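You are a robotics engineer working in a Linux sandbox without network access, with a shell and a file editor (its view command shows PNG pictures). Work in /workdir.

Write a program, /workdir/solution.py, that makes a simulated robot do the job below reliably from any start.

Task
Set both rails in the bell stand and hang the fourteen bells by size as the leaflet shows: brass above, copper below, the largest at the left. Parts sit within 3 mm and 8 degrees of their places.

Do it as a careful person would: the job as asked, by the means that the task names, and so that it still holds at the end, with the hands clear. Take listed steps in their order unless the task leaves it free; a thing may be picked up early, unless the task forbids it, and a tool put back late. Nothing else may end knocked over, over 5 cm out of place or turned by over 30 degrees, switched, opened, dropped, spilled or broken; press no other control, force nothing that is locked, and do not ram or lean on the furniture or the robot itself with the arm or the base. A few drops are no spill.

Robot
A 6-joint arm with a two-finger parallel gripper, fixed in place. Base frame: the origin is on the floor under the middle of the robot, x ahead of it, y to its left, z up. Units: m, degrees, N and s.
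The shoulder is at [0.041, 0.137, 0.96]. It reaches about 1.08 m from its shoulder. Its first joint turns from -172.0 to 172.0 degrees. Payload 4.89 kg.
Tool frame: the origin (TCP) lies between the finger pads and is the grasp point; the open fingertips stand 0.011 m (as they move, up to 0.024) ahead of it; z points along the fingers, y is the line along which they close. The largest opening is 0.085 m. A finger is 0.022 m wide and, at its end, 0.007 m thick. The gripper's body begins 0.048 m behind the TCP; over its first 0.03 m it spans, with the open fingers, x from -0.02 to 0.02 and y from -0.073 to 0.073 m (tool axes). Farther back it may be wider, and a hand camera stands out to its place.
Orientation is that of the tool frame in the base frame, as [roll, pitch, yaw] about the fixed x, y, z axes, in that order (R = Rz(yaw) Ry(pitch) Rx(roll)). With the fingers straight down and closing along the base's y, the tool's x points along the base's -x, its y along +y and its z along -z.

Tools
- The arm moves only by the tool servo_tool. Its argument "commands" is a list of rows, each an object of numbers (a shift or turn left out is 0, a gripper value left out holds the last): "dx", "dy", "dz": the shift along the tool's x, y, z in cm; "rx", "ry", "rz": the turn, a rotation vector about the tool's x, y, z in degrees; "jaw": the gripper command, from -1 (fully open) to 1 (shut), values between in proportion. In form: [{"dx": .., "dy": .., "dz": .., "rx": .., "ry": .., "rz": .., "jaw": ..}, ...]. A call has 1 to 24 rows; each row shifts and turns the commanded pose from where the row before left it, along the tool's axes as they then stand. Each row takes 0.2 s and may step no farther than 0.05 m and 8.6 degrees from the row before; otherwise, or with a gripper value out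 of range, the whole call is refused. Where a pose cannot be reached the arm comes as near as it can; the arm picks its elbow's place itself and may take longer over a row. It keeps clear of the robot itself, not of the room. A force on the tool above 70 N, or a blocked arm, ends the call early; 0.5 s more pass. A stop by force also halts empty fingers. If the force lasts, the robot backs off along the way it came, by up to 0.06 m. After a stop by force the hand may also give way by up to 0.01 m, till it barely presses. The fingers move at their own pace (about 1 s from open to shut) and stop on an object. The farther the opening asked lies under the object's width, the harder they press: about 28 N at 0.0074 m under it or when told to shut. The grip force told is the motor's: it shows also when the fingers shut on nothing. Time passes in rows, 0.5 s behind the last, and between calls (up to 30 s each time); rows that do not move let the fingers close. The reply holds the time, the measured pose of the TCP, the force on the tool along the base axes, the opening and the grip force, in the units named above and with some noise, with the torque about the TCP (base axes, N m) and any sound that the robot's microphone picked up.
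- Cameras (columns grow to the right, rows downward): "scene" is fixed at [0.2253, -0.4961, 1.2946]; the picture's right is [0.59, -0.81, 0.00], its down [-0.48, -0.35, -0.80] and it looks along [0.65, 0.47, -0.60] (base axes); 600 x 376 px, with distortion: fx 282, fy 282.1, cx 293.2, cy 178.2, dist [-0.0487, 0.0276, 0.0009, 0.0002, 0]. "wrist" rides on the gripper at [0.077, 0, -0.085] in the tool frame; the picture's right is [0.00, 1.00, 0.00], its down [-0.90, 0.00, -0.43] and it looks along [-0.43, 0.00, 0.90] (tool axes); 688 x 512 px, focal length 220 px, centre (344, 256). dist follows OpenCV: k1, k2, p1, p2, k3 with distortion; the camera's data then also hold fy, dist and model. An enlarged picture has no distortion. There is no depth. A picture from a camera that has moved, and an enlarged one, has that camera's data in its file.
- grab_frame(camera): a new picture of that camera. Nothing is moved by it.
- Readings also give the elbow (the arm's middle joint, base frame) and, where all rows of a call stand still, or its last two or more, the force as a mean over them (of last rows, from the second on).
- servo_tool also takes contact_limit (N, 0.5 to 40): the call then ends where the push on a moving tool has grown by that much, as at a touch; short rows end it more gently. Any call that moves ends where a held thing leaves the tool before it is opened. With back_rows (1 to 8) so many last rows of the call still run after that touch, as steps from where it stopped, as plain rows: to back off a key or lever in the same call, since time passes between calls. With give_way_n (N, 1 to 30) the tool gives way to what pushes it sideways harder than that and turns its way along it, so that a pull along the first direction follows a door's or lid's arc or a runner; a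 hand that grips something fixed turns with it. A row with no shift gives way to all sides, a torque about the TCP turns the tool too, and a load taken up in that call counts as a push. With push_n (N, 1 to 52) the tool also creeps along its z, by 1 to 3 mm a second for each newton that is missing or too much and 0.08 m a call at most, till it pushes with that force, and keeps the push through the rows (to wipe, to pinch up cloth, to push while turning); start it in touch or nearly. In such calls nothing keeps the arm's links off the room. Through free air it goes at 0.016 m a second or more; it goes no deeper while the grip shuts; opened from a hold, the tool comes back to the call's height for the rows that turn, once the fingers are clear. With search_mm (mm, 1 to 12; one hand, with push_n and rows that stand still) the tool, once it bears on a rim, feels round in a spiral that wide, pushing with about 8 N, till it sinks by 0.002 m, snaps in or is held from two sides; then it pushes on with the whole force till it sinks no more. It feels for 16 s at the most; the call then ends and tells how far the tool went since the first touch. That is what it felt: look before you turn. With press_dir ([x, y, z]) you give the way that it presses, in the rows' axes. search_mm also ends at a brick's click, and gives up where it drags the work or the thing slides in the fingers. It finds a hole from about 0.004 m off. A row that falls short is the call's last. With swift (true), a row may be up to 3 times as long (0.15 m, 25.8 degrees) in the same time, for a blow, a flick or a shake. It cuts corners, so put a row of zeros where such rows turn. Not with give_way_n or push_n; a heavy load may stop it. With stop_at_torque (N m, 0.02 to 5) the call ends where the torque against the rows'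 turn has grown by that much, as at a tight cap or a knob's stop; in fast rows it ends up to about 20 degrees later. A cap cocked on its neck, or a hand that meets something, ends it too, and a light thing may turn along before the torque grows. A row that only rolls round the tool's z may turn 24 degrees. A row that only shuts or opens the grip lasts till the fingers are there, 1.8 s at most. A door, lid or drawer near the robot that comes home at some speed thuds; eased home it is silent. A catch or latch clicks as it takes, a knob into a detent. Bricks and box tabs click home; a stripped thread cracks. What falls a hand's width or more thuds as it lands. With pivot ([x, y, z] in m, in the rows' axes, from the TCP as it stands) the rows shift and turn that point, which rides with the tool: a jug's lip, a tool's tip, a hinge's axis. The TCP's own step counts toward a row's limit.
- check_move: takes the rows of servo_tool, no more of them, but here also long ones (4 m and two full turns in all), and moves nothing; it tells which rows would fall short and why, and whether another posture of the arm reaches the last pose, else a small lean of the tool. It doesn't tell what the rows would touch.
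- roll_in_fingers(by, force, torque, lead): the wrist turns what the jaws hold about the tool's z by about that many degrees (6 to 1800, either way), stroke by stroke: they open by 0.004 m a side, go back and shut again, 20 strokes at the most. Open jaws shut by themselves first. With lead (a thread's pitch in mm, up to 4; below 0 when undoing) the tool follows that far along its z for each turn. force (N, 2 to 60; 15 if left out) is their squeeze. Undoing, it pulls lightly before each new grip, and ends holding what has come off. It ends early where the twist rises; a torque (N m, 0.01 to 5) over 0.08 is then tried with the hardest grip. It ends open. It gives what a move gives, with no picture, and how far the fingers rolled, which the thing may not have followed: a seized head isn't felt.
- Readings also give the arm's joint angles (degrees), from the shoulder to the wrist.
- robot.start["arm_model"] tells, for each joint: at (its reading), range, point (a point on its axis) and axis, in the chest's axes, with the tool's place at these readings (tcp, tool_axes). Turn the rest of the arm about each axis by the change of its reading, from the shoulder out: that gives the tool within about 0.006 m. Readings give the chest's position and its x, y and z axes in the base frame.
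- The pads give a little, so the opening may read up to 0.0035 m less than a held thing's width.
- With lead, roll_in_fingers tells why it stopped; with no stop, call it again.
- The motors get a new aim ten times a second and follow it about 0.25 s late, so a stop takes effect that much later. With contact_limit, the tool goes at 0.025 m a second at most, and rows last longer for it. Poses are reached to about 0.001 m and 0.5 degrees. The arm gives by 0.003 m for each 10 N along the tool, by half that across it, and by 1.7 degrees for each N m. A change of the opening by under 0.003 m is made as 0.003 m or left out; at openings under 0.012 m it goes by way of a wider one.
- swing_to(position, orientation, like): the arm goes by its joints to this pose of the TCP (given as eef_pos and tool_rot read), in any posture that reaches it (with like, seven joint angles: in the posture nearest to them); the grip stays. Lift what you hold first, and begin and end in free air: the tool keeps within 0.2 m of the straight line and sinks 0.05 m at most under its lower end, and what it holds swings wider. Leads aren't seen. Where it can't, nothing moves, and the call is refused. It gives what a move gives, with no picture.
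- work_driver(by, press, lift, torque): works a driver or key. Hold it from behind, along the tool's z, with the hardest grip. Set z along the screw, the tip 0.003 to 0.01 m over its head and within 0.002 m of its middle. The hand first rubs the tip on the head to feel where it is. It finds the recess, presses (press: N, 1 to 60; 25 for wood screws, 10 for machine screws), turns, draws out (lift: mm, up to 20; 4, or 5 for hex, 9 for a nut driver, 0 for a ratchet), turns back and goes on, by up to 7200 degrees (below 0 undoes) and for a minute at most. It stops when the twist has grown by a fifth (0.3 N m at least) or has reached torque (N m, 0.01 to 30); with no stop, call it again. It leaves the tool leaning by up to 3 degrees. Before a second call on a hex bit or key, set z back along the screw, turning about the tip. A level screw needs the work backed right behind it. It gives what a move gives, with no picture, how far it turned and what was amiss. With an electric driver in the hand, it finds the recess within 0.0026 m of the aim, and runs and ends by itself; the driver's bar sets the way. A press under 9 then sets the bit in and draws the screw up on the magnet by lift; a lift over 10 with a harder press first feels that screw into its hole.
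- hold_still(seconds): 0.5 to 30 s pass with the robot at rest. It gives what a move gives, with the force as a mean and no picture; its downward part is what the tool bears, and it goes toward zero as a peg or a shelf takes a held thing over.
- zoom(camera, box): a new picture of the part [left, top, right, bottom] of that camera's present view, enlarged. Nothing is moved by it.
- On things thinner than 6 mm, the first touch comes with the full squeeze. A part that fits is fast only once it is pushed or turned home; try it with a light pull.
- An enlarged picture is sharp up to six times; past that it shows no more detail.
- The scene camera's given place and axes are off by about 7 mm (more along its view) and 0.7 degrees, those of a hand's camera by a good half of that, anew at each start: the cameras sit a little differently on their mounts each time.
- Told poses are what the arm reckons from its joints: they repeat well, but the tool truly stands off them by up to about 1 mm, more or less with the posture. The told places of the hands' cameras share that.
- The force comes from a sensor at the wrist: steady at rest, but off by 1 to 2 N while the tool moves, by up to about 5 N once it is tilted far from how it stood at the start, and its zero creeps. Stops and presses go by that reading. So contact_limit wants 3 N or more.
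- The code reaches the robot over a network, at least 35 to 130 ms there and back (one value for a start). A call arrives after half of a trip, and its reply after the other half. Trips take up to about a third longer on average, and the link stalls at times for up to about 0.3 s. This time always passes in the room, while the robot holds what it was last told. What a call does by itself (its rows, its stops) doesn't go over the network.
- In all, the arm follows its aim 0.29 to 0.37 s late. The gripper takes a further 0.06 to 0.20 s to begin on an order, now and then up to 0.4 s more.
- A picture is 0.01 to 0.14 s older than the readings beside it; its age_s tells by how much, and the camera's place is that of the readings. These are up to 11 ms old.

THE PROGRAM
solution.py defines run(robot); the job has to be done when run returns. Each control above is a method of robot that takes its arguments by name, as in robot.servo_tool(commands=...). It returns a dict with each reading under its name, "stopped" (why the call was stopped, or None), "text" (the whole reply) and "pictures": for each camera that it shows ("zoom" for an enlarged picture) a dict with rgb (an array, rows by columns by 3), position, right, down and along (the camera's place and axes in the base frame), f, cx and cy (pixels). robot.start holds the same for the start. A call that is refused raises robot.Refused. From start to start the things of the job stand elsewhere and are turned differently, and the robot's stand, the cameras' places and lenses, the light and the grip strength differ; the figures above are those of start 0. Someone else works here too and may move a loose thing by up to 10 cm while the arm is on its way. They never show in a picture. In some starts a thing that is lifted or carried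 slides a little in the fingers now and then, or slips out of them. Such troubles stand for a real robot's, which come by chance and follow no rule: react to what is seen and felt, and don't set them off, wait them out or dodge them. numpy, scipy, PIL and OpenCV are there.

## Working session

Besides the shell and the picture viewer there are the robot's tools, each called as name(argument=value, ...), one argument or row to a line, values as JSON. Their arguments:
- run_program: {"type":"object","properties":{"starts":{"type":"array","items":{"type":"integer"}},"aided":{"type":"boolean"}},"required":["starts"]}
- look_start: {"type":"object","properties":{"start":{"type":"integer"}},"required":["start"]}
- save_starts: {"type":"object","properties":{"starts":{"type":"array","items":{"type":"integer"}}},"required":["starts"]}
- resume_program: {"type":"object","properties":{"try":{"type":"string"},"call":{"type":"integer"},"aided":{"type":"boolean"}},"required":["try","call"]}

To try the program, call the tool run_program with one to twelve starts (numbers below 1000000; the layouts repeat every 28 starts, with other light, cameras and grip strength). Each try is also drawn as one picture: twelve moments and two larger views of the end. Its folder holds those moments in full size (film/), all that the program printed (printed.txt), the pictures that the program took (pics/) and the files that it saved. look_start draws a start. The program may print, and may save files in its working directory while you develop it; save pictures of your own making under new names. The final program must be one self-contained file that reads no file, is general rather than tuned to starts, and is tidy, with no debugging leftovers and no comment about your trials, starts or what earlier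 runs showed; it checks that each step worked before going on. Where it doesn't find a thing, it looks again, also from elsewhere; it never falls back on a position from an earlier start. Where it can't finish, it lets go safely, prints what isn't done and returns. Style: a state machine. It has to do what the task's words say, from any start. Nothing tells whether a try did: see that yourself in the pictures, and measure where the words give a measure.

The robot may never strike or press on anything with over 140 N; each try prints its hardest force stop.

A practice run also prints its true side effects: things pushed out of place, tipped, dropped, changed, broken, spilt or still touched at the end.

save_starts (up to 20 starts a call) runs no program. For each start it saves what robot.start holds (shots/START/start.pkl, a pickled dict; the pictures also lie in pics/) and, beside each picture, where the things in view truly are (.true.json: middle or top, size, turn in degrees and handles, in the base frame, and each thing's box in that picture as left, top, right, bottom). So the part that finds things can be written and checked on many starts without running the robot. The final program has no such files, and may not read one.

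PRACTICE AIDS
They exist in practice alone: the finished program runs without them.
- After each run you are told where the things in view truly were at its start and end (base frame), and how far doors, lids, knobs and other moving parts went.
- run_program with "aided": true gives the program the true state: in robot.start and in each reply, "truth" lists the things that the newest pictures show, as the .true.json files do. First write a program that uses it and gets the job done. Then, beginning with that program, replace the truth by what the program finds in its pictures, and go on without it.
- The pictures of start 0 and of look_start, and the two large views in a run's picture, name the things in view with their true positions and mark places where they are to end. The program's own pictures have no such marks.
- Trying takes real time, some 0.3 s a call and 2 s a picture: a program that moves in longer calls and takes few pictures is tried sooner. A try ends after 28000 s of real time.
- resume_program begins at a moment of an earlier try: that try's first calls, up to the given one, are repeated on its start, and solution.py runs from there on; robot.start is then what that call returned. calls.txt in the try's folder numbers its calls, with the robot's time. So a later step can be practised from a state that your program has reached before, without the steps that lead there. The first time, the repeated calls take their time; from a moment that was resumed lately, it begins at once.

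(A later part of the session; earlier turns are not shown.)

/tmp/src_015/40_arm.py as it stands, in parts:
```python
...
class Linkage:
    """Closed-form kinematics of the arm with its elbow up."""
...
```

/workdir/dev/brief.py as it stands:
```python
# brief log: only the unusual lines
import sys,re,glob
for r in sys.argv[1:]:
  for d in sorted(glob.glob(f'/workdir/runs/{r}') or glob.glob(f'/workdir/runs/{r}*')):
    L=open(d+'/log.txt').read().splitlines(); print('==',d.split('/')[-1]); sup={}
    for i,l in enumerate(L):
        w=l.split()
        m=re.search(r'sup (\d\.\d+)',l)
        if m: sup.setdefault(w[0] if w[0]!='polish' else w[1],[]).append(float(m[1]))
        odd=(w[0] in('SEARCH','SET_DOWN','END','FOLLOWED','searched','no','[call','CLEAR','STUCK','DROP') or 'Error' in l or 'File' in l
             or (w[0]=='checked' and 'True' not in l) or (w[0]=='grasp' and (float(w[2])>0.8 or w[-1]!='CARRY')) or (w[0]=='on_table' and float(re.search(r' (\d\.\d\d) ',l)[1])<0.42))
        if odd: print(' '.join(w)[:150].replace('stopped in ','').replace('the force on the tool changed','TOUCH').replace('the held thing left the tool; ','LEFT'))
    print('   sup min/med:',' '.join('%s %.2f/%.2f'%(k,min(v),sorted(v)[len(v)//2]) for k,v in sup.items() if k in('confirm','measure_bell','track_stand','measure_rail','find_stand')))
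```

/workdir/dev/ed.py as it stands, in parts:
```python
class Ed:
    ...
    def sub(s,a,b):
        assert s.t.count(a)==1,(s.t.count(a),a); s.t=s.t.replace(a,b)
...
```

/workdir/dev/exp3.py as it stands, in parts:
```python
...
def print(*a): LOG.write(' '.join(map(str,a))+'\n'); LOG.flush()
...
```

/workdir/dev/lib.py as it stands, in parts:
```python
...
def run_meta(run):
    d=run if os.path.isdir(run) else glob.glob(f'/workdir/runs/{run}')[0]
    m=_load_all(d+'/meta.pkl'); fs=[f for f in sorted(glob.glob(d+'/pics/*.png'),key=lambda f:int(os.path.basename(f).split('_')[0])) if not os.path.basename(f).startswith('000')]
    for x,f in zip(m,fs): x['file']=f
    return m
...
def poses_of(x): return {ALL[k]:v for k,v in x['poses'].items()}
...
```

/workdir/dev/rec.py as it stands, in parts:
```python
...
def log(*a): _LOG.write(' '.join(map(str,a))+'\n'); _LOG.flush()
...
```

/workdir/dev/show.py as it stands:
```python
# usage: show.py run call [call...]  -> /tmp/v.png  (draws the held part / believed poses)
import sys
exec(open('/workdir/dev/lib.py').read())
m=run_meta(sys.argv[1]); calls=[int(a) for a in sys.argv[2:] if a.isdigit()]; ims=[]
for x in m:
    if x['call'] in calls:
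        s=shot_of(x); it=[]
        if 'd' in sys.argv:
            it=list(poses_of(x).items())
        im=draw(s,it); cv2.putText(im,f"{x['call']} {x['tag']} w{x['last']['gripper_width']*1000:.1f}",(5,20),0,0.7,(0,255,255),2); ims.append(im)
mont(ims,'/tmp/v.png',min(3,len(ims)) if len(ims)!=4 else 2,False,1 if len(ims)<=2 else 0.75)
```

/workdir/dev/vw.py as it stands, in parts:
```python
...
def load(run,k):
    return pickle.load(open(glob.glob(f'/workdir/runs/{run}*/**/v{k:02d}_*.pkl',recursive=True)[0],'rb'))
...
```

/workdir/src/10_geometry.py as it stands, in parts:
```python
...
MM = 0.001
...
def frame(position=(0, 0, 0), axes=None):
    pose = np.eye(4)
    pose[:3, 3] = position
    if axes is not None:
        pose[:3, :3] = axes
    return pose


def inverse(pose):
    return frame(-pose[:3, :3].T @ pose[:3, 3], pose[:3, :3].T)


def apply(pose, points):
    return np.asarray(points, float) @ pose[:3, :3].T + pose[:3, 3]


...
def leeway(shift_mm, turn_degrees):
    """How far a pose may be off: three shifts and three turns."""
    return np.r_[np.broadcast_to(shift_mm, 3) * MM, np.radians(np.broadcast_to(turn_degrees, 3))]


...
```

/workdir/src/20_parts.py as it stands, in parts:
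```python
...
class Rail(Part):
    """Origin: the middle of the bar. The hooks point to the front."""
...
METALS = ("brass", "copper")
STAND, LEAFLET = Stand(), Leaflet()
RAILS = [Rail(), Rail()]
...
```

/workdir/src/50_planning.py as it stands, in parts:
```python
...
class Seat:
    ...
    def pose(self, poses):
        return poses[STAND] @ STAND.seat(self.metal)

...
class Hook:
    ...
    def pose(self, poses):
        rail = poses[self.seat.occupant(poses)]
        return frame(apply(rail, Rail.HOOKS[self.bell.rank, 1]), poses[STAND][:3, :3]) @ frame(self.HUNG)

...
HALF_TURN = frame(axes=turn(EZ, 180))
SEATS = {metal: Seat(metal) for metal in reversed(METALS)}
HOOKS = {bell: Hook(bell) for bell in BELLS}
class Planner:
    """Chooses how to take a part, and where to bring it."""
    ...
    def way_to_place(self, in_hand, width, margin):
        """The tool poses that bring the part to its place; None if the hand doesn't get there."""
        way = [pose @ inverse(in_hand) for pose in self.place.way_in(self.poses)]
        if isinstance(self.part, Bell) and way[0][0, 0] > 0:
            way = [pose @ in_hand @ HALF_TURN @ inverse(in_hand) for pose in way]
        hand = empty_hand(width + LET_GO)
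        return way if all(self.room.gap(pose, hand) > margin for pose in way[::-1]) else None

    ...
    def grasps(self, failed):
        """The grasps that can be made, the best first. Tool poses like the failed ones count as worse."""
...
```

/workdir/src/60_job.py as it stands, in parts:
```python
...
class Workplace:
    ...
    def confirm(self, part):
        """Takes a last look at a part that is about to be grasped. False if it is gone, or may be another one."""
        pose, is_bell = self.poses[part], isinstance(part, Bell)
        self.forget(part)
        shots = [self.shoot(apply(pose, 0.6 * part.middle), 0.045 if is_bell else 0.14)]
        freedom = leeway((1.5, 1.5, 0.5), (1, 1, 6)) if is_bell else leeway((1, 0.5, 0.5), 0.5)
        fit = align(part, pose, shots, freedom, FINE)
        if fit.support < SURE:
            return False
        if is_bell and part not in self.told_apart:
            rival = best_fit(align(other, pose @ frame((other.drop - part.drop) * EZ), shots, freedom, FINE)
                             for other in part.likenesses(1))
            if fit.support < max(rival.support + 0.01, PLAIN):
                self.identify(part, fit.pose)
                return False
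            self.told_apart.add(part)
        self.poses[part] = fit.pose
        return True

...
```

```bash
cd /workdir; export OMP_NUM_THREADS=1
PYTHONPATH=dev python - <<'E'
from ed import Ed
with Ed('src/50_planning.py') as e:
    e.sub("for metal in reversed(METALS)}","for metal in METALS}")
with Ed('src/60_job.py') as e:
    e.sub("else leeway((1, 0.5, 0.5), 0.5)","else leeway(1, (0.7, 2, 0.7))")
E
cat dev/t23.py | head -20; cat > /tmp/a.py <<'E'
exec(open('/workdir/dev/lib.py').read())
for d in sorted(glob.glob('/workdir/runs/015*'))+sorted(glob.glob('/workdir/runs/012_start2*')):
    st=int(d.split('start')[1])%28; m=run_meta(d); L=Linkage(pickle.load(open(f'/workdir/shots/{st}/start.pkl','rb')))
    import re
    R=[frame(list(map(float,p.split())),Rotation.from_euler('xyz',list(map(float,r.split())),degrees=True).as_matrix()) for p,r in re.findall(r'found a rail \((.*?) \| (.*?)\)',open(d+'/log.txt').read())]
    P=poses_of([x for x in m if x['tag']!='SURVEY'][0]); R.sort(key=lambda Q:apply(Q,Rail.HOOK[2])[2]-0.02*Q[0,3]); P.update(zip(RAILS,R)); out=[]
    for rail,seat in zip(RAILS,SEATS.values()):
        pl=Planner(L,P,rail,seat); g=next(pl.grasps([]),None)
        out.append(g and (round(g.cost,1),round(g.width*1000),g.final,bool(g.final and pl.way_to_place(inverse(g.pose),g.width,1.5*MM)))); P[rail]=seat.pose(P)
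    print(st,P[STAND][0,3].round(3),out)
E
python /tmp/a.py; dev/build.sh dev/drop.py dev/railsonly.py
```

```text
# plan for the part of a recorded picture: t23.py run call start [poseargs]
exec(open('/workdir/dev/lib.py').read())
def desc(g): 
    P=g.pose@frame(fingertip(g.width)*EZ,FINGERS_DOWN); return 'cost %.1f final %s w %.1f at %s rot %s'%(g.cost,g.final,g.width*1000,(P[:3,3]*1000).round(1),Rotation.from_matrix(P[:3,:3]).as_euler('xyz',degrees=True).round())
def plan(P,part,start,n=3):
    L=Linkage(pickle.load(open(f'/workdir/shots/{start}/start.pkl','rb')))
    pl=Planner(L,P,part,HOOKS[part] if isinstance(part,Bell) else [s for s in SEATS.values() if not s.occupant(P)][0]); t=time.time()
    for g in itertools.islice(pl.grasps([]),n):
        tool=P[part]@g.pose; c,r=pl.rest(inverse(g.pose),g.width+LET_GO,P[part][:3,:3])
        print('  ',desc(g),'gap %.1f'%(1000*pl.room.gap(tool,Hand(g.opening))),'lean %.0f'%angle_between(tool[:3,2],-EZ),'rest %.1f'%c,'t %.1f'%(time.time()-t))
    print('  total %.1f'%(time.time()-t)); return pl
if __name__=='__main__':
    m=run_meta('012_start6')
    P=poses_of([x for x in m if x['call']==252][0]); plan(P,BELLS[4],6)
    P=poses_of([x for x in m if x['call']==272][0]); plan(P,BELLS[4],6)
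    P=poses_of([x for x in m if x['call']==154][0]); P[BELLS[1]]=frame((0.8019,0.11,0.7461),Rotation.from_euler('xyz',(-135,65,151),degrees=True).as_matrix()); plan(P,BELLS[1],6)
11 0.785 [(0.0, 16, True, True), (3.0, 59, True, True)]
12 0.898 [(3.0, 59, True, True), (3.0, 59, True, True)]
15 0.836 [(0.0, 16, True, True), (3.0, 59, True, True)]
16 0.784 [(0.0, 16, True, True), (3.0, 59, True, True)]
17 0.841 [(0.0, 16, True, True), (3.0, 59, True, True)]
19 0.791 [(0.0, 16, True, True), (3.0, 59, True, True)]
20 0.895 [(3.0, 59, True, True), (3.0, 59, True, True)]
22 0.892 [(3.0, 59, True, True), (3.0, 59, True, True)]
26 0.785 [(0.0, 16, True, True), (3.0, 59, True, True)]
27 0.785 [(0.0, 16, True, True), (3.0, 59, True, True)]
6 0.885 [(8.0, 59, True, True), (3.0, 59, True, True)]
9 0.789 [(0.0, 16, True, True), (3.0, 59, True, True)]
21 0.785 [(0.0, 16, True, True), (3.0, 59, True, True)]
23 0.885 [(3.0, 59, True, True), (3.0, 59, True, True)]
2010 solution.py
```

run_program(
  starts=[0,1,2,3,5,6,9,10,21,23,24,25],
  aided=true,
)

```text
start 0: the program ran to its end; ended at 200 s after 107 calls; force stops 0; side effects: none; picture: runs/016_start0/film.png
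truly, at the start (base frame, m): bell stand middle [0.735, 0.04, 0.845], turned -90.0 degrees; hook rail middle [0.505, 0.039, 0.769], turned -88.0 degrees; hook rail middle [0.565, 0.041, 0.769], turned -88.0 degrees; brass cone bell middle [0.6, 0.459, 0.779], turned 66.0 degrees; brass cone bell middle [0.551, 0.336, 0.778], turned 46.0 degrees; brass cone bell middle [0.744, 0.46, 0.776], turned -99.0 degrees; brass cone bell middle [0.637, 0.33, 0.774], turned -163.0 degrees; brass cone bell middle [0.681, 0.395, 0.772], turned -96.0 degrees; brass cone bell middle [0.73, 0.335, 0.77], turned -96.0 degrees; brass cone bell middle [0.534, 0.434, 0.768], turned 93.0 degrees; copper cow bell middle [0.735, -0.367, 0.779], turned -90.0 degrees; copper cow bell middle [0.559, -0.265, 0.777], turned -98.0 degrees; copper cow bell middle [0.639, -0.283, 0.775], turned -87.0 degrees; copper cow bell middle [0.693, -0.306, 0.773], turned -62.0 degrees; copper cow bell middle [0.746, -0.275, 0.771], turned -76.0 degrees; copper cow bell middle [0.54, -0.357, 0.769], turned -90.0 degrees
truly, at the end (base frame, m): bell stand middle [0.735, 0.04, 0.845], turned -90.0 degrees; hook rail middle [0.702, 0.04, 0.836], turned -90.0 degrees; hook rail middle [0.767, 0.04, 0.936], turned -90.0 degrees; brass cone bell middle [0.6, 0.459, 0.779], turned 66.0 degrees; brass cone bell middle [0.551, 0.336, 0.778], turned 46.0 degrees; brass cone bell middle [0.744, 0.46, 0.776], turned -99.0 degrees; brass cone bell middle [0.637, 0.33, 0.774], turned -163.0 degrees; brass cone bell middle [0.681, 0.395, 0.772], turned -96.0 degrees; brass cone bell middle [0.73, 0.335, 0.77], turned -96.0 degrees; brass cone bell middle [0.534, 0.434, 0.768], turned 93.0 degrees; copper cow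 bell middle [0.735, -0.367, 0.779], turned -90.0 degrees; copper cow bell middle [0.559, -0.265, 0.777], turned -98.0 degrees; copper cow bell middle [0.639, -0.283, 0.775], turned -87.0 degrees; copper cow bell middle [0.693, -0.306, 0.773], turned -62.0 degrees; copper cow bell middle [0.746, -0.275, 0.771], turned -76.0 degrees; copper cow bell middle [0.54, -0.357, 0.769], turned -90.0 degrees
Both rails are set and all fourteen bells hang.

start 1: the program ran to its end; ended at 1876 s after 378 calls; force stops 0; side effects: none; picture: runs/016_start1/film.png
truly, at the start (base frame, m): bell stand middle [0.799, -0.024, 0.845], turned -91.0 degrees; hook rail middle [0.557, -0.011, 0.769], turned -93.0 degrees; hook rail middle [0.617, -0.014, 0.769], turned -93.0 degrees; brass cone bell middle [0.711, 0.426, 0.779], turned 46.0 degrees; brass cone bell middle [0.599, 0.313, 0.778], turned -89.0 degrees; brass cone bell middle [0.791, 0.417, 0.776], turned -89.0 degrees; brass cone bell middle [0.674, 0.327, 0.774], turned 7.0 degrees; brass cone bell middle [0.738, 0.361, 0.772], turned -89.0 degrees; brass cone bell middle [0.762, 0.282, 0.77], turned -135.0 degrees; brass cone bell middle [0.58, 0.424, 0.768], turned -126.0 degrees; copper cow bell middle [0.76, -0.421, 0.779], turned 149.0 degrees; copper cow bell middle [0.607, -0.3, 0.777], turned 92.0 degrees; copper cow bell middle [0.669, -0.285, 0.775], turned 12.0 degrees; copper cow bell middle [0.73, -0.362, 0.773], turned -90.0 degrees; copper cow bell middle [0.785, -0.346, 0.771], turned 113.0 degrees; copper cow bell middle [0.573, -0.421, 0.769], turned -123.0 degrees
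truly, at the end (base frame, m): bell stand middle [0.652, 0.012, 0.774], turned -85.0 degrees; hook rail middle [0.853, -0.025, 0.751], turned -81.0 degrees; hook rail middle [0.588, 0.005, 0.77], turned -94.0 degrees; brass cone bell middle [0.711, 0.426, 0.779], turned 46.0 degrees; brass cone bell middle [0.599, 0.313, 0.778], turned -89.0 degrees; brass cone bell middle [0.791, 0.417, 0.776], turned -89.0 degrees; brass cone bell middle [0.674, 0.327, 0.774], turned 7.0 degrees; brass cone bell middle [0.738, 0.361, 0.772], turned -89.0 degrees; brass cone bell middle [0.762, 0.282, 0.77], turned -135.0 degrees; brass cone bell middle [0.58, 0.424, 0.768], turned -126.0 degrees; copper cow bell middle [0.76, -0.421, 0.779], turned 149.0 degrees; copper cow bell middle [0.607, -0.3, 0.777], turned 92.0 degrees; copper cow bell middle [0.669, -0.285, 0.775], turned 12.0 degrees; copper cow bell middle [0.73, -0.362, 0.773], turned -90.0 degrees; copper cow bell middle [0.785, -0.346, 0.771], turned 113.0 degrees; copper cow bell middle [0.573, -0.421, 0.769], turned -123.0 degrees
SEARCH: a rail was not found
CARRY: the stand is not to be seen
SET_DOWN: there is no free spot to set a rail down
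SEARCH: a rail was not found
SEARCH: a rail was not found
SEARCH: a rail was not found
Not done: the rail for the brass bells, the rail for the copper bells

start 2: the program ran to its end; ended at 380 s after 174 calls; force stops 0; side effects: none; picture: runs/016_start2/film.png
truly, at the start (base frame, m): bell stand middle [0.791, -0.099, 0.845], turned -94.0 degrees; hook rail middle [0.567, -0.089, 0.769], turned -88.0 degrees; hook rail middle [0.627, -0.088, 0.769], turned -88.0 degrees; brass cone bell middle [0.666, 0.315, 0.779], turned -92.0 degrees; brass cone bell middle [0.596, 0.215, 0.778], turned -71.0 degrees; brass cone bell middle [0.794, 0.303, 0.776], turned -38.0 degrees; brass cone bell middle [0.663, 0.179, 0.774], turned 54.0 degrees; brass cone bell middle [0.718, 0.253, 0.772], turned -92.0 degrees; brass cone bell middle [0.772, 0.196, 0.77], turned -92.0 degrees; brass cone bell middle [0.58, 0.303, 0.768], turned -92.0 degrees; copper cow bell middle [0.788, -0.525, 0.779], turned -55.0 degrees; copper cow bell middle [0.594, -0.422, 0.777], turned -88.0 degrees; copper cow bell middle [0.653, -0.396, 0.775], turned -28.0 degrees; copper cow bell middle [0.722, -0.492, 0.773], turned -168.0 degrees; copper cow bell middle [0.813, -0.435, 0.771], turned -107.0 degrees; copper cow bell middle [0.597, -0.512, 0.769], turned -88.0 degrees
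truly, at the end (base frame, m): bell stand middle [0.791, -0.099, 0.845], turned -94.0 degrees; hook rail middle [0.758, -0.096, 0.836], turned -94.0 degrees; hook rail middle [0.824, -0.102, 0.936], turned -94.0 degrees; brass cone bell middle [0.666, 0.315, 0.779], turned -92.0 degrees; brass cone bell middle [0.596, 0.215, 0.778], turned -71.0 degrees; brass cone bell middle [0.794, 0.303, 0.776], turned -38.0 degrees; brass cone bell middle [0.663, 0.179, 0.774], turned 54.0 degrees; brass cone bell middle [0.718, 0.253, 0.772], turned -92.0 degrees; brass cone bell middle [0.772, 0.196, 0.77], turned -92.0 degrees; brass cone bell middle [0.58, 0.303, 0.768], turned -92.0 degrees; copper cow bell middle [0.788, -0.525, 0.779], turned -55.0 degrees; copper cow bell middle [0.594, -0.422, 0.777], turned -88.0 degrees; copper cow bell middle [0.653, -0.396, 0.775], turned -28.0 degrees; copper cow bell middle [0.722, -0.492, 0.773], turned -168.0 degrees; copper cow bell middle [0.813, -0.435, 0.771], turned -107.0 degrees; copper cow bell middle [0.597, -0.512, 0.769], turned -88.0 degrees
Both rails are set and all fourteen bells hang.

start 3: the program ran to its end; ended at 265 s after 137 calls; force stops 0; side effects: none; picture: runs/016_start3/film.png
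truly, at the start (base frame, m): bell stand middle [0.792, -0.052, 0.845], turned -88.0 degrees; hook rail middle [0.561, -0.075, 0.769], turned -89.0 degrees; hook rail middle [0.621, -0.074, 0.769], turned -89.0 degrees; brass cone bell middle [0.671, 0.363, 0.779], turned -84.0 degrees; brass cone bell middle [0.597, 0.25, 0.778], turned -84.0 degrees; brass cone bell middle [0.786, 0.343, 0.776], turned 73.0 degrees; brass cone bell middle [0.668, 0.259, 0.774], turned -173.0 degrees; brass cone bell middle [0.731, 0.309, 0.772], turned -84.0 degrees; brass cone bell middle [0.766, 0.241, 0.77], turned 146.0 degrees; brass cone bell middle [0.588, 0.339, 0.768], turned -84.0 degrees; copper cow bell middle [0.785, -0.467, 0.779], turned -90.0 degrees; copper cow bell middle [0.61, -0.384, 0.777], turned -102.0 degrees; copper cow bell middle [0.674, -0.378, 0.775], turned -179.0 degrees; copper cow bell middle [0.73, -0.412, 0.773], turned -90.0 degrees; copper cow bell middle [0.785, -0.357, 0.771], turned -90.0 degrees; copper cow bell middle [0.611, -0.459, 0.769], turned -71.0 degrees
truly, at the end (base frame, m): bell stand middle [0.792, -0.052, 0.845], turned -88.0 degrees; hook rail middle [0.759, -0.052, 0.836], turned -88.0 degrees; hook rail middle [0.824, -0.051, 0.936], turned -88.0 degrees; brass cone bell middle [0.671, 0.363, 0.779], turned -84.0 degrees; brass cone bell middle [0.597, 0.25, 0.778], turned -84.0 degrees; brass cone bell middle [0.786, 0.343, 0.776], turned 73.0 degrees; brass cone bell middle [0.668, 0.259, 0.774], turned -173.0 degrees; brass cone bell middle [0.731, 0.309, 0.772], turned -84.0 degrees; brass cone bell middle [0.766, 0.241, 0.77], turned 146.0 degrees; brass cone bell middle [0.588, 0.339, 0.768], turned -84.0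 degrees; copper cow bell middle [0.785, -0.467, 0.779], turned -90.0 degrees; copper cow bell middle [0.61, -0.384, 0.777], turned -102.0 degrees; copper cow bell middle [0.674, -0.378, 0.775], turned -179.0 degrees; copper cow bell middle [0.73, -0.412, 0.773], turned -90.0 degrees; copper cow bell middle [0.785, -0.357, 0.771], turned -90.0 degrees; copper cow bell middle [0.611, -0.459, 0.769], turned -71.0 degrees
Both rails are set and all fourteen bells hang.

start 5: the program ran to its end; ended at 357 s after 176 calls; force stops 0; side effects: none; picture: runs/016_start5/film.png
truly, at the start (base frame, m): bell stand middle [0.935, -0.01, 0.845], turned -90.0 degrees; hook rail middle [0.716, -0.019, 0.769], turned -87.0 degrees; hook rail middle [0.776, -0.016, 0.769], turned -87.0 degrees; brass cone bell middle [0.825, 0.402, 0.779], turned -90.0 degrees; brass cone bell middle [0.74, 0.297, 0.778], turned -90.0 degrees; brass cone bell middle [0.938, 0.415, 0.776], turned 33.0 degrees; brass cone bell middle [0.825, 0.282, 0.774], turned -90.0 degrees; brass cone bell middle [0.88, 0.342, 0.772], turned -90.0 degrees; brass cone bell middle [0.935, 0.287, 0.77], turned -90.0 degrees; brass cone bell middle [0.74, 0.387, 0.768], turned -90.0 degrees; copper cow bell middle [0.926, -0.41, 0.779], turned -73.0 degrees; copper cow bell middle [0.712, -0.345, 0.777], turned -83.0 degrees; copper cow bell middle [0.772, -0.309, 0.775], turned -26.0 degrees; copper cow bell middle [0.856, -0.372, 0.773], turned -83.0 degrees; copper cow bell middle [0.926, -0.309, 0.771], turned 173.0 degrees; copper cow bell middle [0.743, -0.418, 0.769], turned -87.0 degrees
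truly, at the end (base frame, m): bell stand middle [0.935, -0.01, 0.845], turned -90.0 degrees; hook rail middle [0.902, -0.01, 0.836], turned -90.0 degrees; hook rail middle [0.967, -0.011, 0.936], turned -90.0 degrees; brass cone bell middle [0.825, 0.402, 0.779], turned -90.0 degrees; brass cone bell middle [0.74, 0.297, 0.778], turned -90.0 degrees; brass cone bell middle [0.938, 0.415, 0.776], turned 33.0 degrees; brass cone bell middle [0.825, 0.282, 0.774], turned -90.0 degrees; brass cone bell middle [0.88, 0.342, 0.772], turned -90.0 degrees; brass cone bell middle [0.935, 0.287, 0.77], turned -90.0 degrees; brass cone bell middle [0.74, 0.387, 0.768], turned -90.0 degrees; copper cow bell middle [0.926, -0.41, 0.779], turned -73.0 degrees; copper cow bell middle [0.712, -0.345, 0.777], turned -83.0 degrees; copper cow bell middle [0.772, -0.309, 0.775], turned -26.0 degrees; copper cow bell middle [0.856, -0.372, 0.773], turned -83.0 degrees; copper cow bell middle [0.926, -0.309, 0.771], turned 173.0 degrees; copper cow bell middle [0.743, -0.418, 0.769], turned -87.0 degrees
Both rails are set and all fourteen bells hang.

start 6: the program ran to its end; ended at 330 s after 165 calls; force stops 0; side effects: none; picture: runs/016_start6/film.png
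truly, at the start (base frame, m): bell stand middle [0.885, 0.04, 0.845], turned -90.0 degrees; hook rail middle [0.636, 0.007, 0.76], turned -94.0 degrees; hook rail middle [0.727, 0.04, 0.769], turned -90.0 degrees; brass cone bell middle [0.789, 0.463, 0.779], turned 164.0 degrees; brass cone bell middle [0.705, 0.37, 0.778], turned -42.0 degrees; brass cone bell middle [0.962, 0.422, 0.77], turned -169.0 degrees; brass cone bell middle [0.775, 0.332, 0.774], turned -90.0 degrees; brass cone bell middle [0.83, 0.392, 0.772], turned -90.0 degrees; brass cone bell middle [0.885, 0.337, 0.77], turned -90.0 degrees; brass cone bell middle [0.666, 0.446, 0.768], turned -180.0 degrees; copper cow bell middle [0.885, -0.367, 0.779], turned -90.0 degrees; copper cow bell middle [0.675, -0.281, 0.777], turned 149.0 degrees; copper cow bell middle [0.751, -0.267, 0.775], turned -40.0 degrees; copper cow bell middle [0.83, -0.312, 0.773], turned -90.0 degrees; copper cow bell middle [0.908, -0.283, 0.771], turned -10.0 degrees; copper cow bell middle [0.666, -0.35, 0.769], turned 44.0 degrees
truly, at the end (base frame, m): bell stand middle [0.885, 0.04, 0.845], turned -90.0 degrees; hook rail middle [0.917, 0.041, 0.936], turned -90.0 degrees; hook rail middle [0.852, 0.041, 0.836], turned -90.0 degrees; brass cone bell middle [0.789, 0.463, 0.779], turned 164.0 degrees; brass cone bell middle [0.705, 0.37, 0.778], turned -42.0 degrees; brass cone bell middle [0.962, 0.422, 0.77], turned -169.0 degrees; brass cone bell middle [0.775, 0.332, 0.774], turned -90.0 degrees; brass cone bell middle [0.83, 0.392, 0.772], turned -90.0 degrees; brass cone bell middle [0.885, 0.337, 0.77], turned -90.0 degrees; brass cone bell middle [0.666, 0.446, 0.768], turned -180.0 degrees; copper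 cow bell middle [0.885, -0.367, 0.779], turned -90.0 degrees; copper cow bell middle [0.675, -0.281, 0.777], turned 149.0 degrees; copper cow bell middle [0.751, -0.267, 0.775], turned -40.0 degrees; copper cow bell middle [0.83, -0.312, 0.773], turned -90.0 degrees; copper cow bell middle [0.908, -0.283, 0.771], turned -10.0 degrees; copper cow bell middle [0.666, -0.35, 0.769], turned 44.0 degrees
Both rails are set and all fourteen bells hang.

start 9: the program ran to its end; ended at 288 s after 145 calls; force stops 0; side effects: none; picture: runs/016_start9/film.png
truly, at the start (base frame, m): bell stand middle [0.789, -0.053, 0.845], turned -92.0 degrees; hook rail middle [0.567, -0.057, 0.769], turned -88.0 degrees; hook rail middle [0.627, -0.055, 0.769], turned -88.0 degrees; brass cone bell middle [0.659, 0.362, 0.779], turned 80.0 degrees; brass cone bell middle [0.59, 0.247, 0.778], turned -90.0 degrees; brass cone bell middle [0.791, 0.313, 0.776], turned -64.0 degrees; brass cone bell middle [0.681, 0.24, 0.774], turned -4.0 degrees; brass cone bell middle [0.73, 0.292, 0.772], turned -90.0 degrees; brass cone bell middle [0.785, 0.237, 0.77], turned -90.0 degrees; brass cone bell middle [0.526, 0.315, 0.762], turned 151.0 degrees; copper cow bell middle [0.725, -0.484, 0.779], turned 164.0 degrees; copper cow bell middle [0.567, -0.369, 0.777], turned -93.0 degrees; copper cow bell middle [0.63, -0.359, 0.775], turned 50.0 degrees; copper cow bell middle [0.702, -0.408, 0.773], turned -5.0 degrees; copper cow bell middle [0.732, -0.344, 0.771], turned 68.0 degrees; copper cow bell middle [0.597, -0.45, 0.769], turned -28.0 degrees
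truly, at the end (base frame, m): bell stand middle [0.788, -0.053, 0.845], turned -92.0 degrees; hook rail middle [0.755, -0.052, 0.836], turned -92.0 degrees; hook rail middle [0.82, -0.054, 0.936], turned -92.0 degrees; brass cone bell middle [0.659, 0.362, 0.779], turned 80.0 degrees; brass cone bell middle [0.59, 0.247, 0.778], turned -90.0 degrees; brass cone bell middle [0.791, 0.313, 0.776], turned -64.0 degrees; brass cone bell middle [0.681, 0.24, 0.774], turned -4.0 degrees; brass cone bell middle [0.73, 0.292, 0.772], turned -90.0 degrees; brass cone bell middle [0.785, 0.237, 0.77], turned -90.0 degrees; brass cone bell middle [0.526, 0.315, 0.762], turned 151.0 degrees; copper cow bell middle [0.725, -0.484, 0.779], turned 164.0 degrees; copper cow bell middle [0.567, -0.369, 0.777], turned -93.0 degrees; copper cow bell middle [0.63, -0.359, 0.775], turned 50.0 degrees; copper cow bell middle [0.702, -0.408, 0.773], turned -5.0 degrees; copper cow bell middle [0.732, -0.344, 0.771], turned 68.0 degrees; copper cow bell middle [0.597, -0.45, 0.769], turned -28.0 degrees
Both rails are set and all fourteen bells hang.

start 10: the program ran to its end; ended at 1606 s after 376 calls; force stops 0; side effects: none; picture: runs/016_start10/film.png
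truly, at the start (base frame, m): bell stand middle [0.845, -0.002, 0.845], turned -92.0 degrees; hook rail middle [0.618, -0.018, 0.769], turned -88.0 degrees; hook rail middle [0.678, -0.016, 0.769], turned -88.0 degrees; brass cone bell middle [0.72, 0.388, 0.779], turned 175.0 degrees; brass cone bell middle [0.64, 0.321, 0.778], turned -94.0 degrees; brass cone bell middle [0.851, 0.404, 0.776], turned -163.0 degrees; brass cone bell middle [0.72, 0.318, 0.774], turned 56.0 degrees; brass cone bell middle [0.783, 0.356, 0.772], turned -94.0 degrees; brass cone bell middle [0.797, 0.298, 0.77], turned 159.0 degrees; brass cone bell middle [0.661, 0.392, 0.768], turned -138.0 degrees; copper cow bell middle [0.835, -0.417, 0.779], turned -90.0 degrees; copper cow bell middle [0.622, -0.323, 0.777], turned 35.0 degrees; copper cow bell middle [0.725, -0.302, 0.775], turned -90.0 degrees; copper cow bell middle [0.78, -0.362, 0.773], turned -90.0 degrees; copper cow bell middle [0.835, -0.307, 0.771], turned -90.0 degrees; copper cow bell middle [0.64, -0.407, 0.769], turned -90.0 degrees
truly, at the end (base frame, m): bell stand middle [0.846, -0.002, 0.845], turned -92.0 degrees; hook rail middle [0.605, -0.018, 0.783], turned -93.0 degrees; hook rail middle [0.654, -0.017, 0.784], turned -91.0 degrees; brass cone bell middle [0.72, 0.388, 0.779], turned 175.0 degrees; brass cone bell middle [0.64, 0.321, 0.778], turned -94.0 degrees; brass cone bell middle [0.851, 0.404, 0.776], turned -163.0 degrees; brass cone bell middle [0.72, 0.318, 0.774], turned 56.0 degrees; brass cone bell middle [0.783, 0.356, 0.772], turned -94.0 degrees; brass cone bell middle [0.797, 0.298, 0.77], turned 159.0 degrees; brass cone bell middle [0.661, 0.392, 0.768], turned -138.0 degrees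; copper cow bell middle [0.835, -0.417, 0.779], turned -90.0 degrees; copper cow bell middle [0.622, -0.323, 0.777], turned 35.0 degrees; copper cow bell middle [0.725, -0.302, 0.775], turned -90.0 degrees; copper cow bell middle [0.78, -0.362, 0.773], turned -90.0 degrees; copper cow bell middle [0.835, -0.307, 0.771], turned -90.0 degrees; copper cow bell middle [0.64, -0.407, 0.769], turned -90.0 degrees
PICK: there is no way to grasp a rail
solution.py:1942: UserWarning: Gimbal lock detected. Setting third angle to zero since it is not possible to uniquely determine all angles.
  r=old(self,*a,**k); after(self,r,*a,**k); return r
SEARCH: a rail was not found
SEARCH: a rail was not found
SEARCH: a rail was not found
Not done: the rail for the brass bells, the rail for the copper bells

start 21: the program ran to its end; ended at 234 s after 122 calls; force stops 0; side effects: none; picture: runs/016_start21/film.png
truly, at the start (base frame, m): bell stand middle [0.785, -0.06, 0.845], turned -90.0 degrees; hook rail middle [0.525, -0.08, 0.759], turned -95.0 degrees; hook rail middle [0.627, -0.052, 0.769], turned -95.0 degrees; brass cone bell middle [0.669, 0.364, 0.779], turned 87.0 degrees; brass cone bell middle [0.599, 0.245, 0.778], turned 40.0 degrees; brass cone bell middle [0.781, 0.366, 0.776], turned -168.0 degrees; brass cone bell middle [0.671, 0.27, 0.774], turned -32.0 degrees; brass cone bell middle [0.73, 0.293, 0.772], turned -91.0 degrees; brass cone bell middle [0.75, 0.231, 0.77], turned 173.0 degrees; brass cone bell middle [0.581, 0.321, 0.768], turned -118.0 degrees; copper cow bell middle [0.78, -0.471, 0.779], turned -92.0 degrees; copper cow bell middle [0.588, -0.365, 0.777], turned -92.0 degrees; copper cow bell middle [0.649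, -0.376, 0.775], turned 126.0 degrees; copper cow bell middle [0.721, -0.436, 0.773], turned 8.0 degrees; copper cow bell middle [0.806, -0.382, 0.771], turned -90.0 degrees; copper cow bell middle [0.585, -0.455, 0.769], turned -92.0 degrees
truly, at the end (base frame, m): bell stand middle [0.785, -0.06, 0.845], turned -90.0 degrees; hook rail middle [0.818, -0.059, 0.936], turned -90.0 degrees; hook rail middle [0.752, -0.06, 0.836], turned -90.0 degrees; brass cone bell middle [0.669, 0.364, 0.779], turned 87.0 degrees; brass cone bell middle [0.599, 0.245, 0.778], turned 40.0 degrees; brass cone bell middle [0.781, 0.366, 0.776], turned -168.0 degrees; brass cone bell middle [0.671, 0.27, 0.774], turned -32.0 degrees; brass cone bell middle [0.73, 0.293, 0.772], turned -91.0 degrees; brass cone bell middle [0.75, 0.231, 0.77], turned 173.0 degrees; brass cone bell middle [0.581, 0.321, 0.768], turned -118.0 degrees; copper cow bell middle [0.78, -0.471, 0.779], turned -92.0 degrees; copper cow bell middle [0.588, -0.365, 0.777], turned -92.0 degrees; copper cow bell middle [0.649, -0.376, 0.775], turned 126.0 degrees; copper cow bell middle [0.721, -0.436, 0.773], turned 8.0 degrees; copper cow bell middle [0.806, -0.382, 0.771], turned -90.0 degrees; copper cow bell middle [0.585, -0.455, 0.769], turned -92.0 degrees
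Both rails are set and all fourteen bells hang.

start 23: the program ran to its end; ended at 644 s after 205 calls; force stops 0; side effects: none; picture: runs/016_start23/film.png
truly, at the start (base frame, m): bell stand middle [0.885, 0.083, 0.845], turned -89.0 degrees; hook rail middle [0.657, 0.094, 0.769], turned -89.0 degrees; hook rail middle [0.74, 0.04, 0.767], turned -85.0 degrees; brass cone bell middle [0.739, 0.507, 0.779], turned 98.0 degrees; brass cone bell middle [0.69, 0.397, 0.778], turned -90.0 degrees; brass cone bell middle [0.973, 0.499, 0.77], turned -116.0 degrees; brass cone bell middle [0.746, 0.391, 0.774], turned 6.0 degrees; brass cone bell middle [0.83, 0.442, 0.772], turned -90.0 degrees; brass cone bell middle [0.885, 0.387, 0.77], turned -90.0 degrees; brass cone bell middle [0.669, 0.521, 0.768], turned -129.0 degrees; copper cow bell middle [0.885, -0.317, 0.779], turned -90.0 degrees; copper cow bell middle [0.69, -0.217, 0.777], turned -90.0 degrees; copper cow bell middle [0.8, -0.209, 0.775], turned -22.0 degrees; copper cow bell middle [0.83, -0.262, 0.773], turned -90.0 degrees; copper cow bell middle [0.885, -0.207, 0.771], turned -90.0 degrees; copper cow bell middle [0.709, -0.282, 0.769], turned 154.0 degrees
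truly, at the end (base frame, m): bell stand middle [0.885, 0.083, 0.845], turned -89.0 degrees; hook rail middle [0.852, 0.083, 0.836], turned -89.0 degrees; hook rail middle [0.917, 0.083, 0.936], turned -89.0 degrees; brass cone bell middle [0.739, 0.507, 0.779], turned 98.0 degrees; brass cone bell middle [0.69, 0.397, 0.778], turned -90.0 degrees; brass cone bell middle [0.973, 0.499, 0.77], turned -116.0 degrees; brass cone bell middle [0.746, 0.391, 0.774], turned 6.0 degrees; brass cone bell middle [0.83, 0.442, 0.772], turned -90.0 degrees; brass cone bell middle [0.885, 0.387, 0.77], turned -90.0 degrees; brass cone bell middle [0.669, 0.521, 0.768], turned -129.0 degrees; copper cow bell middle [0.885, -0.317, 0.779], turned -90.0 degrees; copper cow bell middle [0.69, -0.217, 0.777], turned -90.0 degrees; copper cow bell middle [0.8, -0.209, 0.775], turned -22.0 degrees; copper cow bell middle [0.83, -0.262, 0.773], turned -90.0 degrees; copper cow bell middle [0.885, -0.207, 0.771], turned -90.0 degrees; copper cow bell middle [0.709, -0.282, 0.769], turned 154.0 degrees
SEARCH: a rail was not found
Both rails are set and all fourteen bells hang.

start 24: the program ran to its end; ended at 313 s after 169 calls; force stops 0; side effects: none; picture: runs/016_start24/film.png
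truly, at the start (base frame, m): bell stand middle [0.941, -0.009, 0.845], turned -87.0 degrees; hook rail middle [0.702, 0.0, 0.769], turned -89.0 degrees; hook rail middle [0.762, 0.001, 0.769], turned -89.0 degrees; brass cone bell middle [0.841, 0.418, 0.779], turned 134.0 degrees; brass cone bell middle [0.736, 0.324, 0.778], turned 25.0 degrees; brass cone bell middle [1.017, 0.351, 0.77], turned 86.0 degrees; brass cone bell middle [0.832, 0.282, 0.774], turned 124.0 degrees; brass cone bell middle [0.905, 0.349, 0.772], turned -115.0 degrees; brass cone bell middle [0.925, 0.293, 0.77], turned -91.0 degrees; brass cone bell middle [0.71, 0.401, 0.768], turned 122.0 degrees; copper cow bell middle [0.923, -0.421, 0.779], turned -90.0 degrees; copper cow bell middle [0.727, -0.322, 0.777], turned -90.0 degrees; copper cow bell middle [0.812, -0.307, 0.775], turned -90.0 degrees; copper cow bell middle [0.855, -0.342, 0.773], turned 76.0 degrees; copper cow bell middle [0.933, -0.323, 0.771], turned -24.0 degrees; copper cow bell middle [0.706, -0.419, 0.769], turned -164.0 degrees
truly, at the end (base frame, m): bell stand middle [0.94, -0.009, 0.845], turned -87.0 degrees; hook rail middle [0.972, -0.007, 0.936], turned -87.0 degrees; hook rail middle [0.907, -0.01, 0.836], turned -87.0 degrees; brass cone bell middle [0.841, 0.418, 0.779], turned 134.0 degrees; brass cone bell middle [0.736, 0.324, 0.778], turned 25.0 degrees; brass cone bell middle [1.017, 0.351, 0.77], turned 86.0 degrees; brass cone bell middle [0.832, 0.282, 0.774], turned 124.0 degrees; brass cone bell middle [0.905, 0.349, 0.772], turned -115.0 degrees; brass cone bell middle [0.925, 0.293, 0.77], turned -91.0 degrees; brass cone bell middle [0.71, 0.401, 0.768], turned 122.0 degrees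; copper cow bell middle [0.923, -0.421, 0.779], turned -90.0 degrees; copper cow bell middle [0.727, -0.322, 0.777], turned -90.0 degrees; copper cow bell middle [0.812, -0.307, 0.775], turned -90.0 degrees; copper cow bell middle [0.855, -0.342, 0.773], turned 76.0 degrees; copper cow bell middle [0.933, -0.323, 0.771], turned -24.0 degrees; copper cow bell middle [0.706, -0.419, 0.769], turned -164.0 degrees
Both rails are set and all fourteen bells hang.

start 25: the program ran to its end; ended at 1659 s after 327 calls; force stops 0; side effects: none; picture: runs/016_start25/film.png
truly, at the start (base frame, m): bell stand middle [0.935, 0.04, 0.845], turned -90.0 degrees; hook rail middle [0.717, 0.053, 0.769], turned -92.0 degrees; hook rail middle [0.777, 0.051, 0.769], turned -92.0 degrees; brass cone bell middle [0.825, 0.452, 0.779], turned -90.0 degrees; brass cone bell middle [0.74, 0.347, 0.778], turned -90.0 degrees; brass cone bell middle [1.004, 0.453, 0.77], turned 31.0 degrees; brass cone bell middle [0.801, 0.338, 0.774], turned -73.0 degrees; brass cone bell middle [0.879, 0.383, 0.772], turned 28.0 degrees; brass cone bell middle [0.935, 0.337, 0.77], turned -90.0 degrees; brass cone bell middle [0.762, 0.422, 0.768], turned 41.0 degrees; copper cow bell middle [0.941, -0.359, 0.779], turned -85.0 degrees; copper cow bell middle [0.724, -0.276, 0.777], turned 112.0 degrees; copper cow bell middle [0.794, -0.268, 0.775], turned -45.0 degrees; copper cow bell middle [0.867, -0.282, 0.773], turned 61.0 degrees; copper cow bell middle [0.913, -0.228, 0.771], turned -24.0 degrees; copper cow bell middle [0.746, -0.366, 0.769], turned -85.0 degrees
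truly, at the end (base frame, m): bell stand middle [0.935, 0.04, 0.845], turned -90.0 degrees; hook rail middle [0.751, 0.05, 0.764], turned -81.0 degrees; hook rail middle [0.717, 0.056, 0.784], turned -88.0 degrees; brass cone bell middle [0.825, 0.452, 0.779], turned -90.0 degrees; brass cone bell middle [0.74, 0.347, 0.778], turned -90.0 degrees; brass cone bell middle [1.004, 0.453, 0.77], turned 31.0 degrees; brass cone bell middle [0.801, 0.338, 0.774], turned -73.0 degrees; brass cone bell middle [0.879, 0.383, 0.772], turned 28.0 degrees; brass cone bell middle [0.935, 0.337, 0.77], turned -90.0 degrees; brass cone bell middle [0.762, 0.422, 0.768], turned 41.0 degrees; copper cow bell middle [0.941, -0.359, 0.779], turned -85.0 degrees; copper cow bell middle [0.724, -0.276, 0.777], turned 112.0 degrees; copper cow bell middle [0.794, -0.268, 0.775], turned -45.0 degrees; copper cow bell middle [0.867, -0.282, 0.773], turned 61.0 degrees; copper cow bell middle [0.913, -0.228, 0.771], turned -24.0 degrees; copper cow bell middle [0.746, -0.366, 0.769], turned -85.0 degrees
SEARCH: a rail was not found
SEARCH: a rail was not found
SEARCH: a rail was not found
SEARCH: a rail was not found
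Not done: the rail for the brass bells, the rail for the copper bells
```

```bash
cd /workdir; python dev/brief.py 016_start1 | head -22 | cut -c1-130;  python dev/brief.py 016_start10 | head -34| cut -c1-130;  python dev/brief.py 016_start25 | head -16| cut -c1-130; grep -h DROP runs/016*/log.txt | wc -l
```

```text
== 016_start1
[call 45 t 86.2 None thud [0.7589, 0.0081, 0.9897] [-0.4, 0.4, 0.5] 0.0244 ]
DROP a rail [-41. 30. 251.]
SEARCH a rail call 47 t 89.5 real 161 cpu 23
searched a rail (0.7037 -0.0178 0.7472 | 1 88 -0)
no route (0.5663 -0.2761 1.0590 | -180 22 -140) (0.7312 0.0097 0.8016 | 180 -48 179) 0.03 0.009640155
grasp cost 3.8 final True w 59.2/58.6 (-0.0170 0.0280 -0.0104 | 0 -50 0) CARRY
[call 88 t 291.5 row 8: TOUCH [0.8179, 0.0035, 0.9619] [-1.5, 0.8, -0.8] 0.0592 ]
[call 90 t 294.1 row 4: TOUCH [0.8181, 0.0037, 0.9573] [-0.7, 0.2, -3.3] 0.0592 ]
[call 92 t 296.5 row 3: TOUCH [0.8185, 0.0037, 0.957] [-1.1, 0.4, -2.7] 0.0592 ]
[call 95 t 300.2 row 4: TOUCH [0.8189, 0.0032, 0.9553] [-1.3, 0.3, -2.5] 0.0592 ]
[call 97 t 302.7 row 4: TOUCH [0.8192, 0.0033, 0.9523] [-1.6, 0.1, -3.8] 0.0592 ]
SET_DOWN a rail call 100 t 305.8 real 930 cpu 296
[call 105 t 314.4 row 4: TOUCH [0.5318, 0.0171, 0.7957] [-0.9, 0.5, -4.2] 0.0584 ]
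SEARCH a rail call 107 t 317.7 real 946 cpu 297
searched a rail False
STUCK SEARCH a rail was not found
SEARCH a rail call 163 t 642.5 real 2001 cpu 851
searched a rail (0.5186 -0.0224 0.7944 | -171 -72 164)
SET_DOWN a rail call 175 t 724.9 real 2119 cpu 906
[call 177 t 727.7 row 10: LEFT[0.6033, 0.0132, 0.8487] [-3.1, 1.7, 4.6] 0.0 ]
SEARCH a rail call 179 t 731.4 real 2126 cpu 906
== 016_start10
on_table the stand 0.29 (0.8405 -0.0065 0.7377 | -0 0 -3)
DROP a rail [ 51. 29. 252.]
SEARCH a rail call 47 t 93.9 real 173 cpu 28
searched a rail (0.8644 -0.0037 0.7686 | -21 89 -23)
SET_DOWN a rail call 59 t 134.0 real 255 cpu 46
[call 64 t 141.2 row 6: TOUCH [0.6095, 0.0096, 0.8014] [0.3, 0.1, -2.4] 0.022 ]
SEARCH a rail call 66 t 144.4 real 268 cpu 46
searched a rail (0.6474 -0.0257 0.7647 | 179 2 147)
SET_DOWN a rail call 78 t 195.2 real 520 cpu 119
[call 83 t 203.1 row 16: TOUCH [0.6494, 0.0108, 0.779] [0.1, 0.0, -0.6] 0.016 ]
SEARCH a rail call 85 t 206.6 real 532 cpu 120
searched a rail (0.6545 -0.0188 0.7654 | -4 86 -3)
grasp cost 3.5 final True w 59.2/58.6 (-0.0186 0.0280 -0.0120 | 0 -40 0) CARRY
[call 98 t 238.4 None thud [0.6559, 0.0251, 0.977] [0.2, -0.1, -0.4] 0.0672 ]
DROP a rail [-190. 20. 236.]
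SEARCH a rail call 100 t 241.4 real 572 cpu 126
searched a rail (0.7047 -0.0103 0.7698 | -179 -10 177)
SET_DOWN a rail call 112 t 278.3 real 643 cpu 144
[call 117 t 286.9 row 16: TOUCH [0.6499, 0.0111, 0.7792] [0.3, -0.5, -0.7] 0.016 ]
no route (0.6141 0.0128 0.7988 | -119 -0 -93) (0.7710 0.0013 0.8031 | -180 -45 180) 0.018376615 0.009640155
[call 125 t 304.4 row 8: LEFT[0.7452, 0.0017, 0.8132] [0.4, 0.2, 0.2] 0.038 ]
grasp cost 3.8 final True w 59.2/58.6 (-0.0170 0.0280 -0.0104 | 0 -50 0) CHOOSE
SEARCH a rail call 127 t 308.6 real 671 cpu 145
searched a rail (0.7428 -0.0268 0.7482 | -2 87 -2)
no route (0.6363 0.0879 1.0625 | 180 22 132) (0.7640 0.0010 0.8077 | -180 -37 179) 0.03 0.009396151
grasp cost 5.8 final True w 59.2/58.6 (-0.0201 0.0280 -0.0078 | 0 -50 0) CARRY
[call 146 t 395.9 None thud [0.7458, 0.0023, 0.9795] [0.7, 0.1, 1.1] 0.0672 ]
DROP a rail [-100. 1. 239.]
SEARCH a rail call 148 t 399.4 real 941 cpu 267
no route (0.7629 0.0012 1.0006 | -180 -38 179) (0.6652 0.0618 1.0614 | 180 22 131) -1.0 0.03
no route (0.7605 0.0011 1.0101 | -180 -38 179) (0.7464 -0.0263 1.0862 | 180 -3 179) -1.0 0.03
no route (0.7595 0.0019 1.0143 | -180 -37 179) (0.6624 -0.1114 1.0614 | -180 22 -133) -1.0 0.03
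searched a rail (0.6574 -0.0272 0.7838 | 53 -88 -54)
== 016_start25
grasp cost 3.0 final True w 58.9/58.6 (-0.0226 0.0280 -0.0142 | 0 -20 0) CARRY
DROP a rail [-72. 34. 236.]
SEARCH a rail call 47 t 92.0 real 180 cpu 26
searched a rail (0.8311 0.0465 0.7537 | -180 16 177)
[call 57 t 127.1 row 8: TOUCH [0.8251, 0.0753, 0.777] [-1.3, 1.4, 0.6] 0.024 ]
grasp cost 2.0 final False w 24.0/15.8 (-0.0000 0.0280 0.0020 | 180 0 -90) CHOOSE
SEARCH a rail call 59 t 130.0 real 271 cpu 45
searched a rail (0.8316 0.0466 0.7530 | -180 18 177)
[call 68 t 159.2 row 8: TOUCH [0.8248, 0.0762, 0.7775] [-0.9, 1.7, -0.5] 0.024 ]
grasp cost 2.0 final False w 24.0/15.8 (-0.0000 0.0280 0.0020 | 180 0 90) CHOOSE
SEARCH a rail call 70 t 162.1 real 335 cpu 62
searched a rail (0.8314 0.0463 0.7535 | -180 17 177)
[call 79 t 195.5 row 8: TOUCH [0.8289, 0.1311, 0.7774] [-1.1, 1.7, 0.3] 0.024 ]
grasp cost 5.0 final False w 24.0/15.8 (-0.0000 0.0840 0.0020 | 180 0 -90) CHOOSE
SEARCH a rail call 81 t 198.4 real 415 cpu 79
34
```

```bash
cd /workdir; awk '/^SEAT/{f=1} f' runs/016_start1/log.txt | head -24 | cut -c1-150; python dev/show.py 016_start1 84 86 93 100 101 109 d; ls runs/016_start1/; sed -n 86,106p runs/016_start1/calls.txt | cut -c1-110
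```

```text
SEAT a rail call 85 t 286.8 real 907 cpu 295
    in_hand 86 a rail sup 0.51 [0.1 -0.0 -0.3 | 0.1 -0.1 -0.1] ERR [ 0.9  1.6 -2.1] yaw -0 tilt 0/2
    in_hand 86 a rail sup 0.52 [0.7 -0.4 -0.2 | 0.1 -0.3 0.1] ERR [ 1.5  1.1 -2. ] yaw -0 tilt 0/2
    in_hand 86 a rail sup 0.51 [-1.1 -0.4 0.5 | 0.0 -0.7 -0.0] ERR [ 1.2  2.7 -1.9] yaw -0 tilt 2/2
    in_hand 86 a rail sup 0.51 [1.0 0.0 -0.1 | 0.1 -1.2 0.3] ERR [ 1.8  1.5 -1.8] yaw 0 tilt 1/2
    in_hand 86 a rail sup 0.50 [0.4 0.1 -1.1 | 0.0 2.4 0.2] ERR [ 1.2  1.6 -2. ] yaw -0 tilt 2/2
    in_hand 86 a rail sup 0.52 [-0.8 -0.8 -0.8 | 0.2 1.0 -0.1] ERR [ 1.5  2.3 -1.6] yaw -0 tilt 2/2
   [call 88 t 291.5 stopped in row 8: the force on the tool changed   [0.8179, 0.0035, 0.9619] [-1.5, 0.8, -0.8] 0.0592 ]
   [call 90 t 294.1 stopped in row 4: the force on the tool changed   [0.8181, 0.0037, 0.9573] [-0.7, 0.2, -3.3] 0.0592 ]
   [call 92 t 296.5 stopped in row 3: the force on the tool changed   [0.8185, 0.0037, 0.957] [-1.1, 0.4, -2.7] 0.0592 ]
   [call 95 t 300.2 stopped in row 4: the force on the tool changed   [0.8189, 0.0032, 0.9553] [-1.3, 0.3, -2.5] 0.0592 ]
   [call 97 t 302.7 stopped in row 4: the force on the tool changed   [0.8192, 0.0033, 0.9523] [-1.6, 0.1, -3.8] 0.0592 ]
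    in_hand 100 a rail sup 0.23 [0.0 -0.2 0.1 | 0.9 -1.9 -0.8] ERR [2.4 1.8 3. ] yaw -0 tilt 2/8
    in_hand 100 a rail sup 0.29 [-2.7 -0.6 0.6 | 0.1 -0.4 -0.6] ERR [2.7 1.3 2.8] yaw 0 tilt 5/8
    in_hand 100 a rail sup 0.29 [-2.8 -0.3 -0.2 | 0.2 1.3 -0.3] ERR [2.7 1.5 0.5] yaw 0 tilt 8/8
    in_hand 100 a rail sup 0.25 [-3.0 -0.6 -0.6 | -0.3 2.0 -1.2] ERR [2.5 3.  1.3] yaw -1 tilt 7/8
    in_hand 100 a rail sup 0.29 [-2.7 -0.7 -0.3 | 0.1 1.4 -0.7] ERR [2.7 1.3 3.1] yaw -0 tilt 4/8
    in_hand 100 a rail sup 0.26 [-2.1 1.3 2.2 | 0.0 -2.8 -0.6] ERR [ 3.3  0.1 -2.4] yaw 0 tilt 6/8
SET_DOWN a rail call 100 t 305.8 real 930 cpu 296
    in_hand 101 a rail sup 0.22 [-0.1 -0.2 0.1 | 0.9 -1.7 -0.7] ERR [2.3 1.8 3. ] yaw -0 tilt 2/8
    in_hand 101 a rail sup 0.29 [-2.8 -0.6 0.5 | 0.1 -0.4 -0.6] ERR [2.6 1.3 2.8] yaw 0 tilt 5/8
    in_hand 101 a rail sup 0.27 [-1.2 0.9 0.4 | 0.4 -0.0 -0.6] ERR [ 2.7  1.3 -4.1] yaw 0 tilt 5/8
    in_hand 101 a rail sup 0.26 [-1.7 0.2 1.0 | 0.2 -0.8 -0.9] ERR [ 2.2  2.2 -4.8] yaw -0 tilt 4/8
    in_hand 101 a rail sup 0.29 [-1.3 -0.6 0.7 | 0.1 -2.1 -0.7] ERR [2.6 1.3 2.8] yaw 0 tilt 5/8
calls.txt
film
film.png
log.txt
meta.pkl
pics
printed.txt
solution.py
86 287.0 s grab_frame
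87 289.1 s servo_tool
88 291.5 s servo_tool
89 292.6 s hold_still
90 294.1 s servo_tool
91 295.2 s hold_still
92 296.5 s servo_tool
93 297.6 s hold_still
94 298.8 s servo_tool
95 300.2 s servo_tool
96 301.3 s hold_still
97 302.7 s servo_tool
98 303.9 s hold_still
99 305.8 s servo_tool
100 305.9 s grab_frame
101 306.5 s grab_frame
102 311.1 s servo_tool
103 311.3 s grab_frame
104 312.9 s servo_tool
105 314.4 s servo_tool
106 315.9 s servo_tool
```

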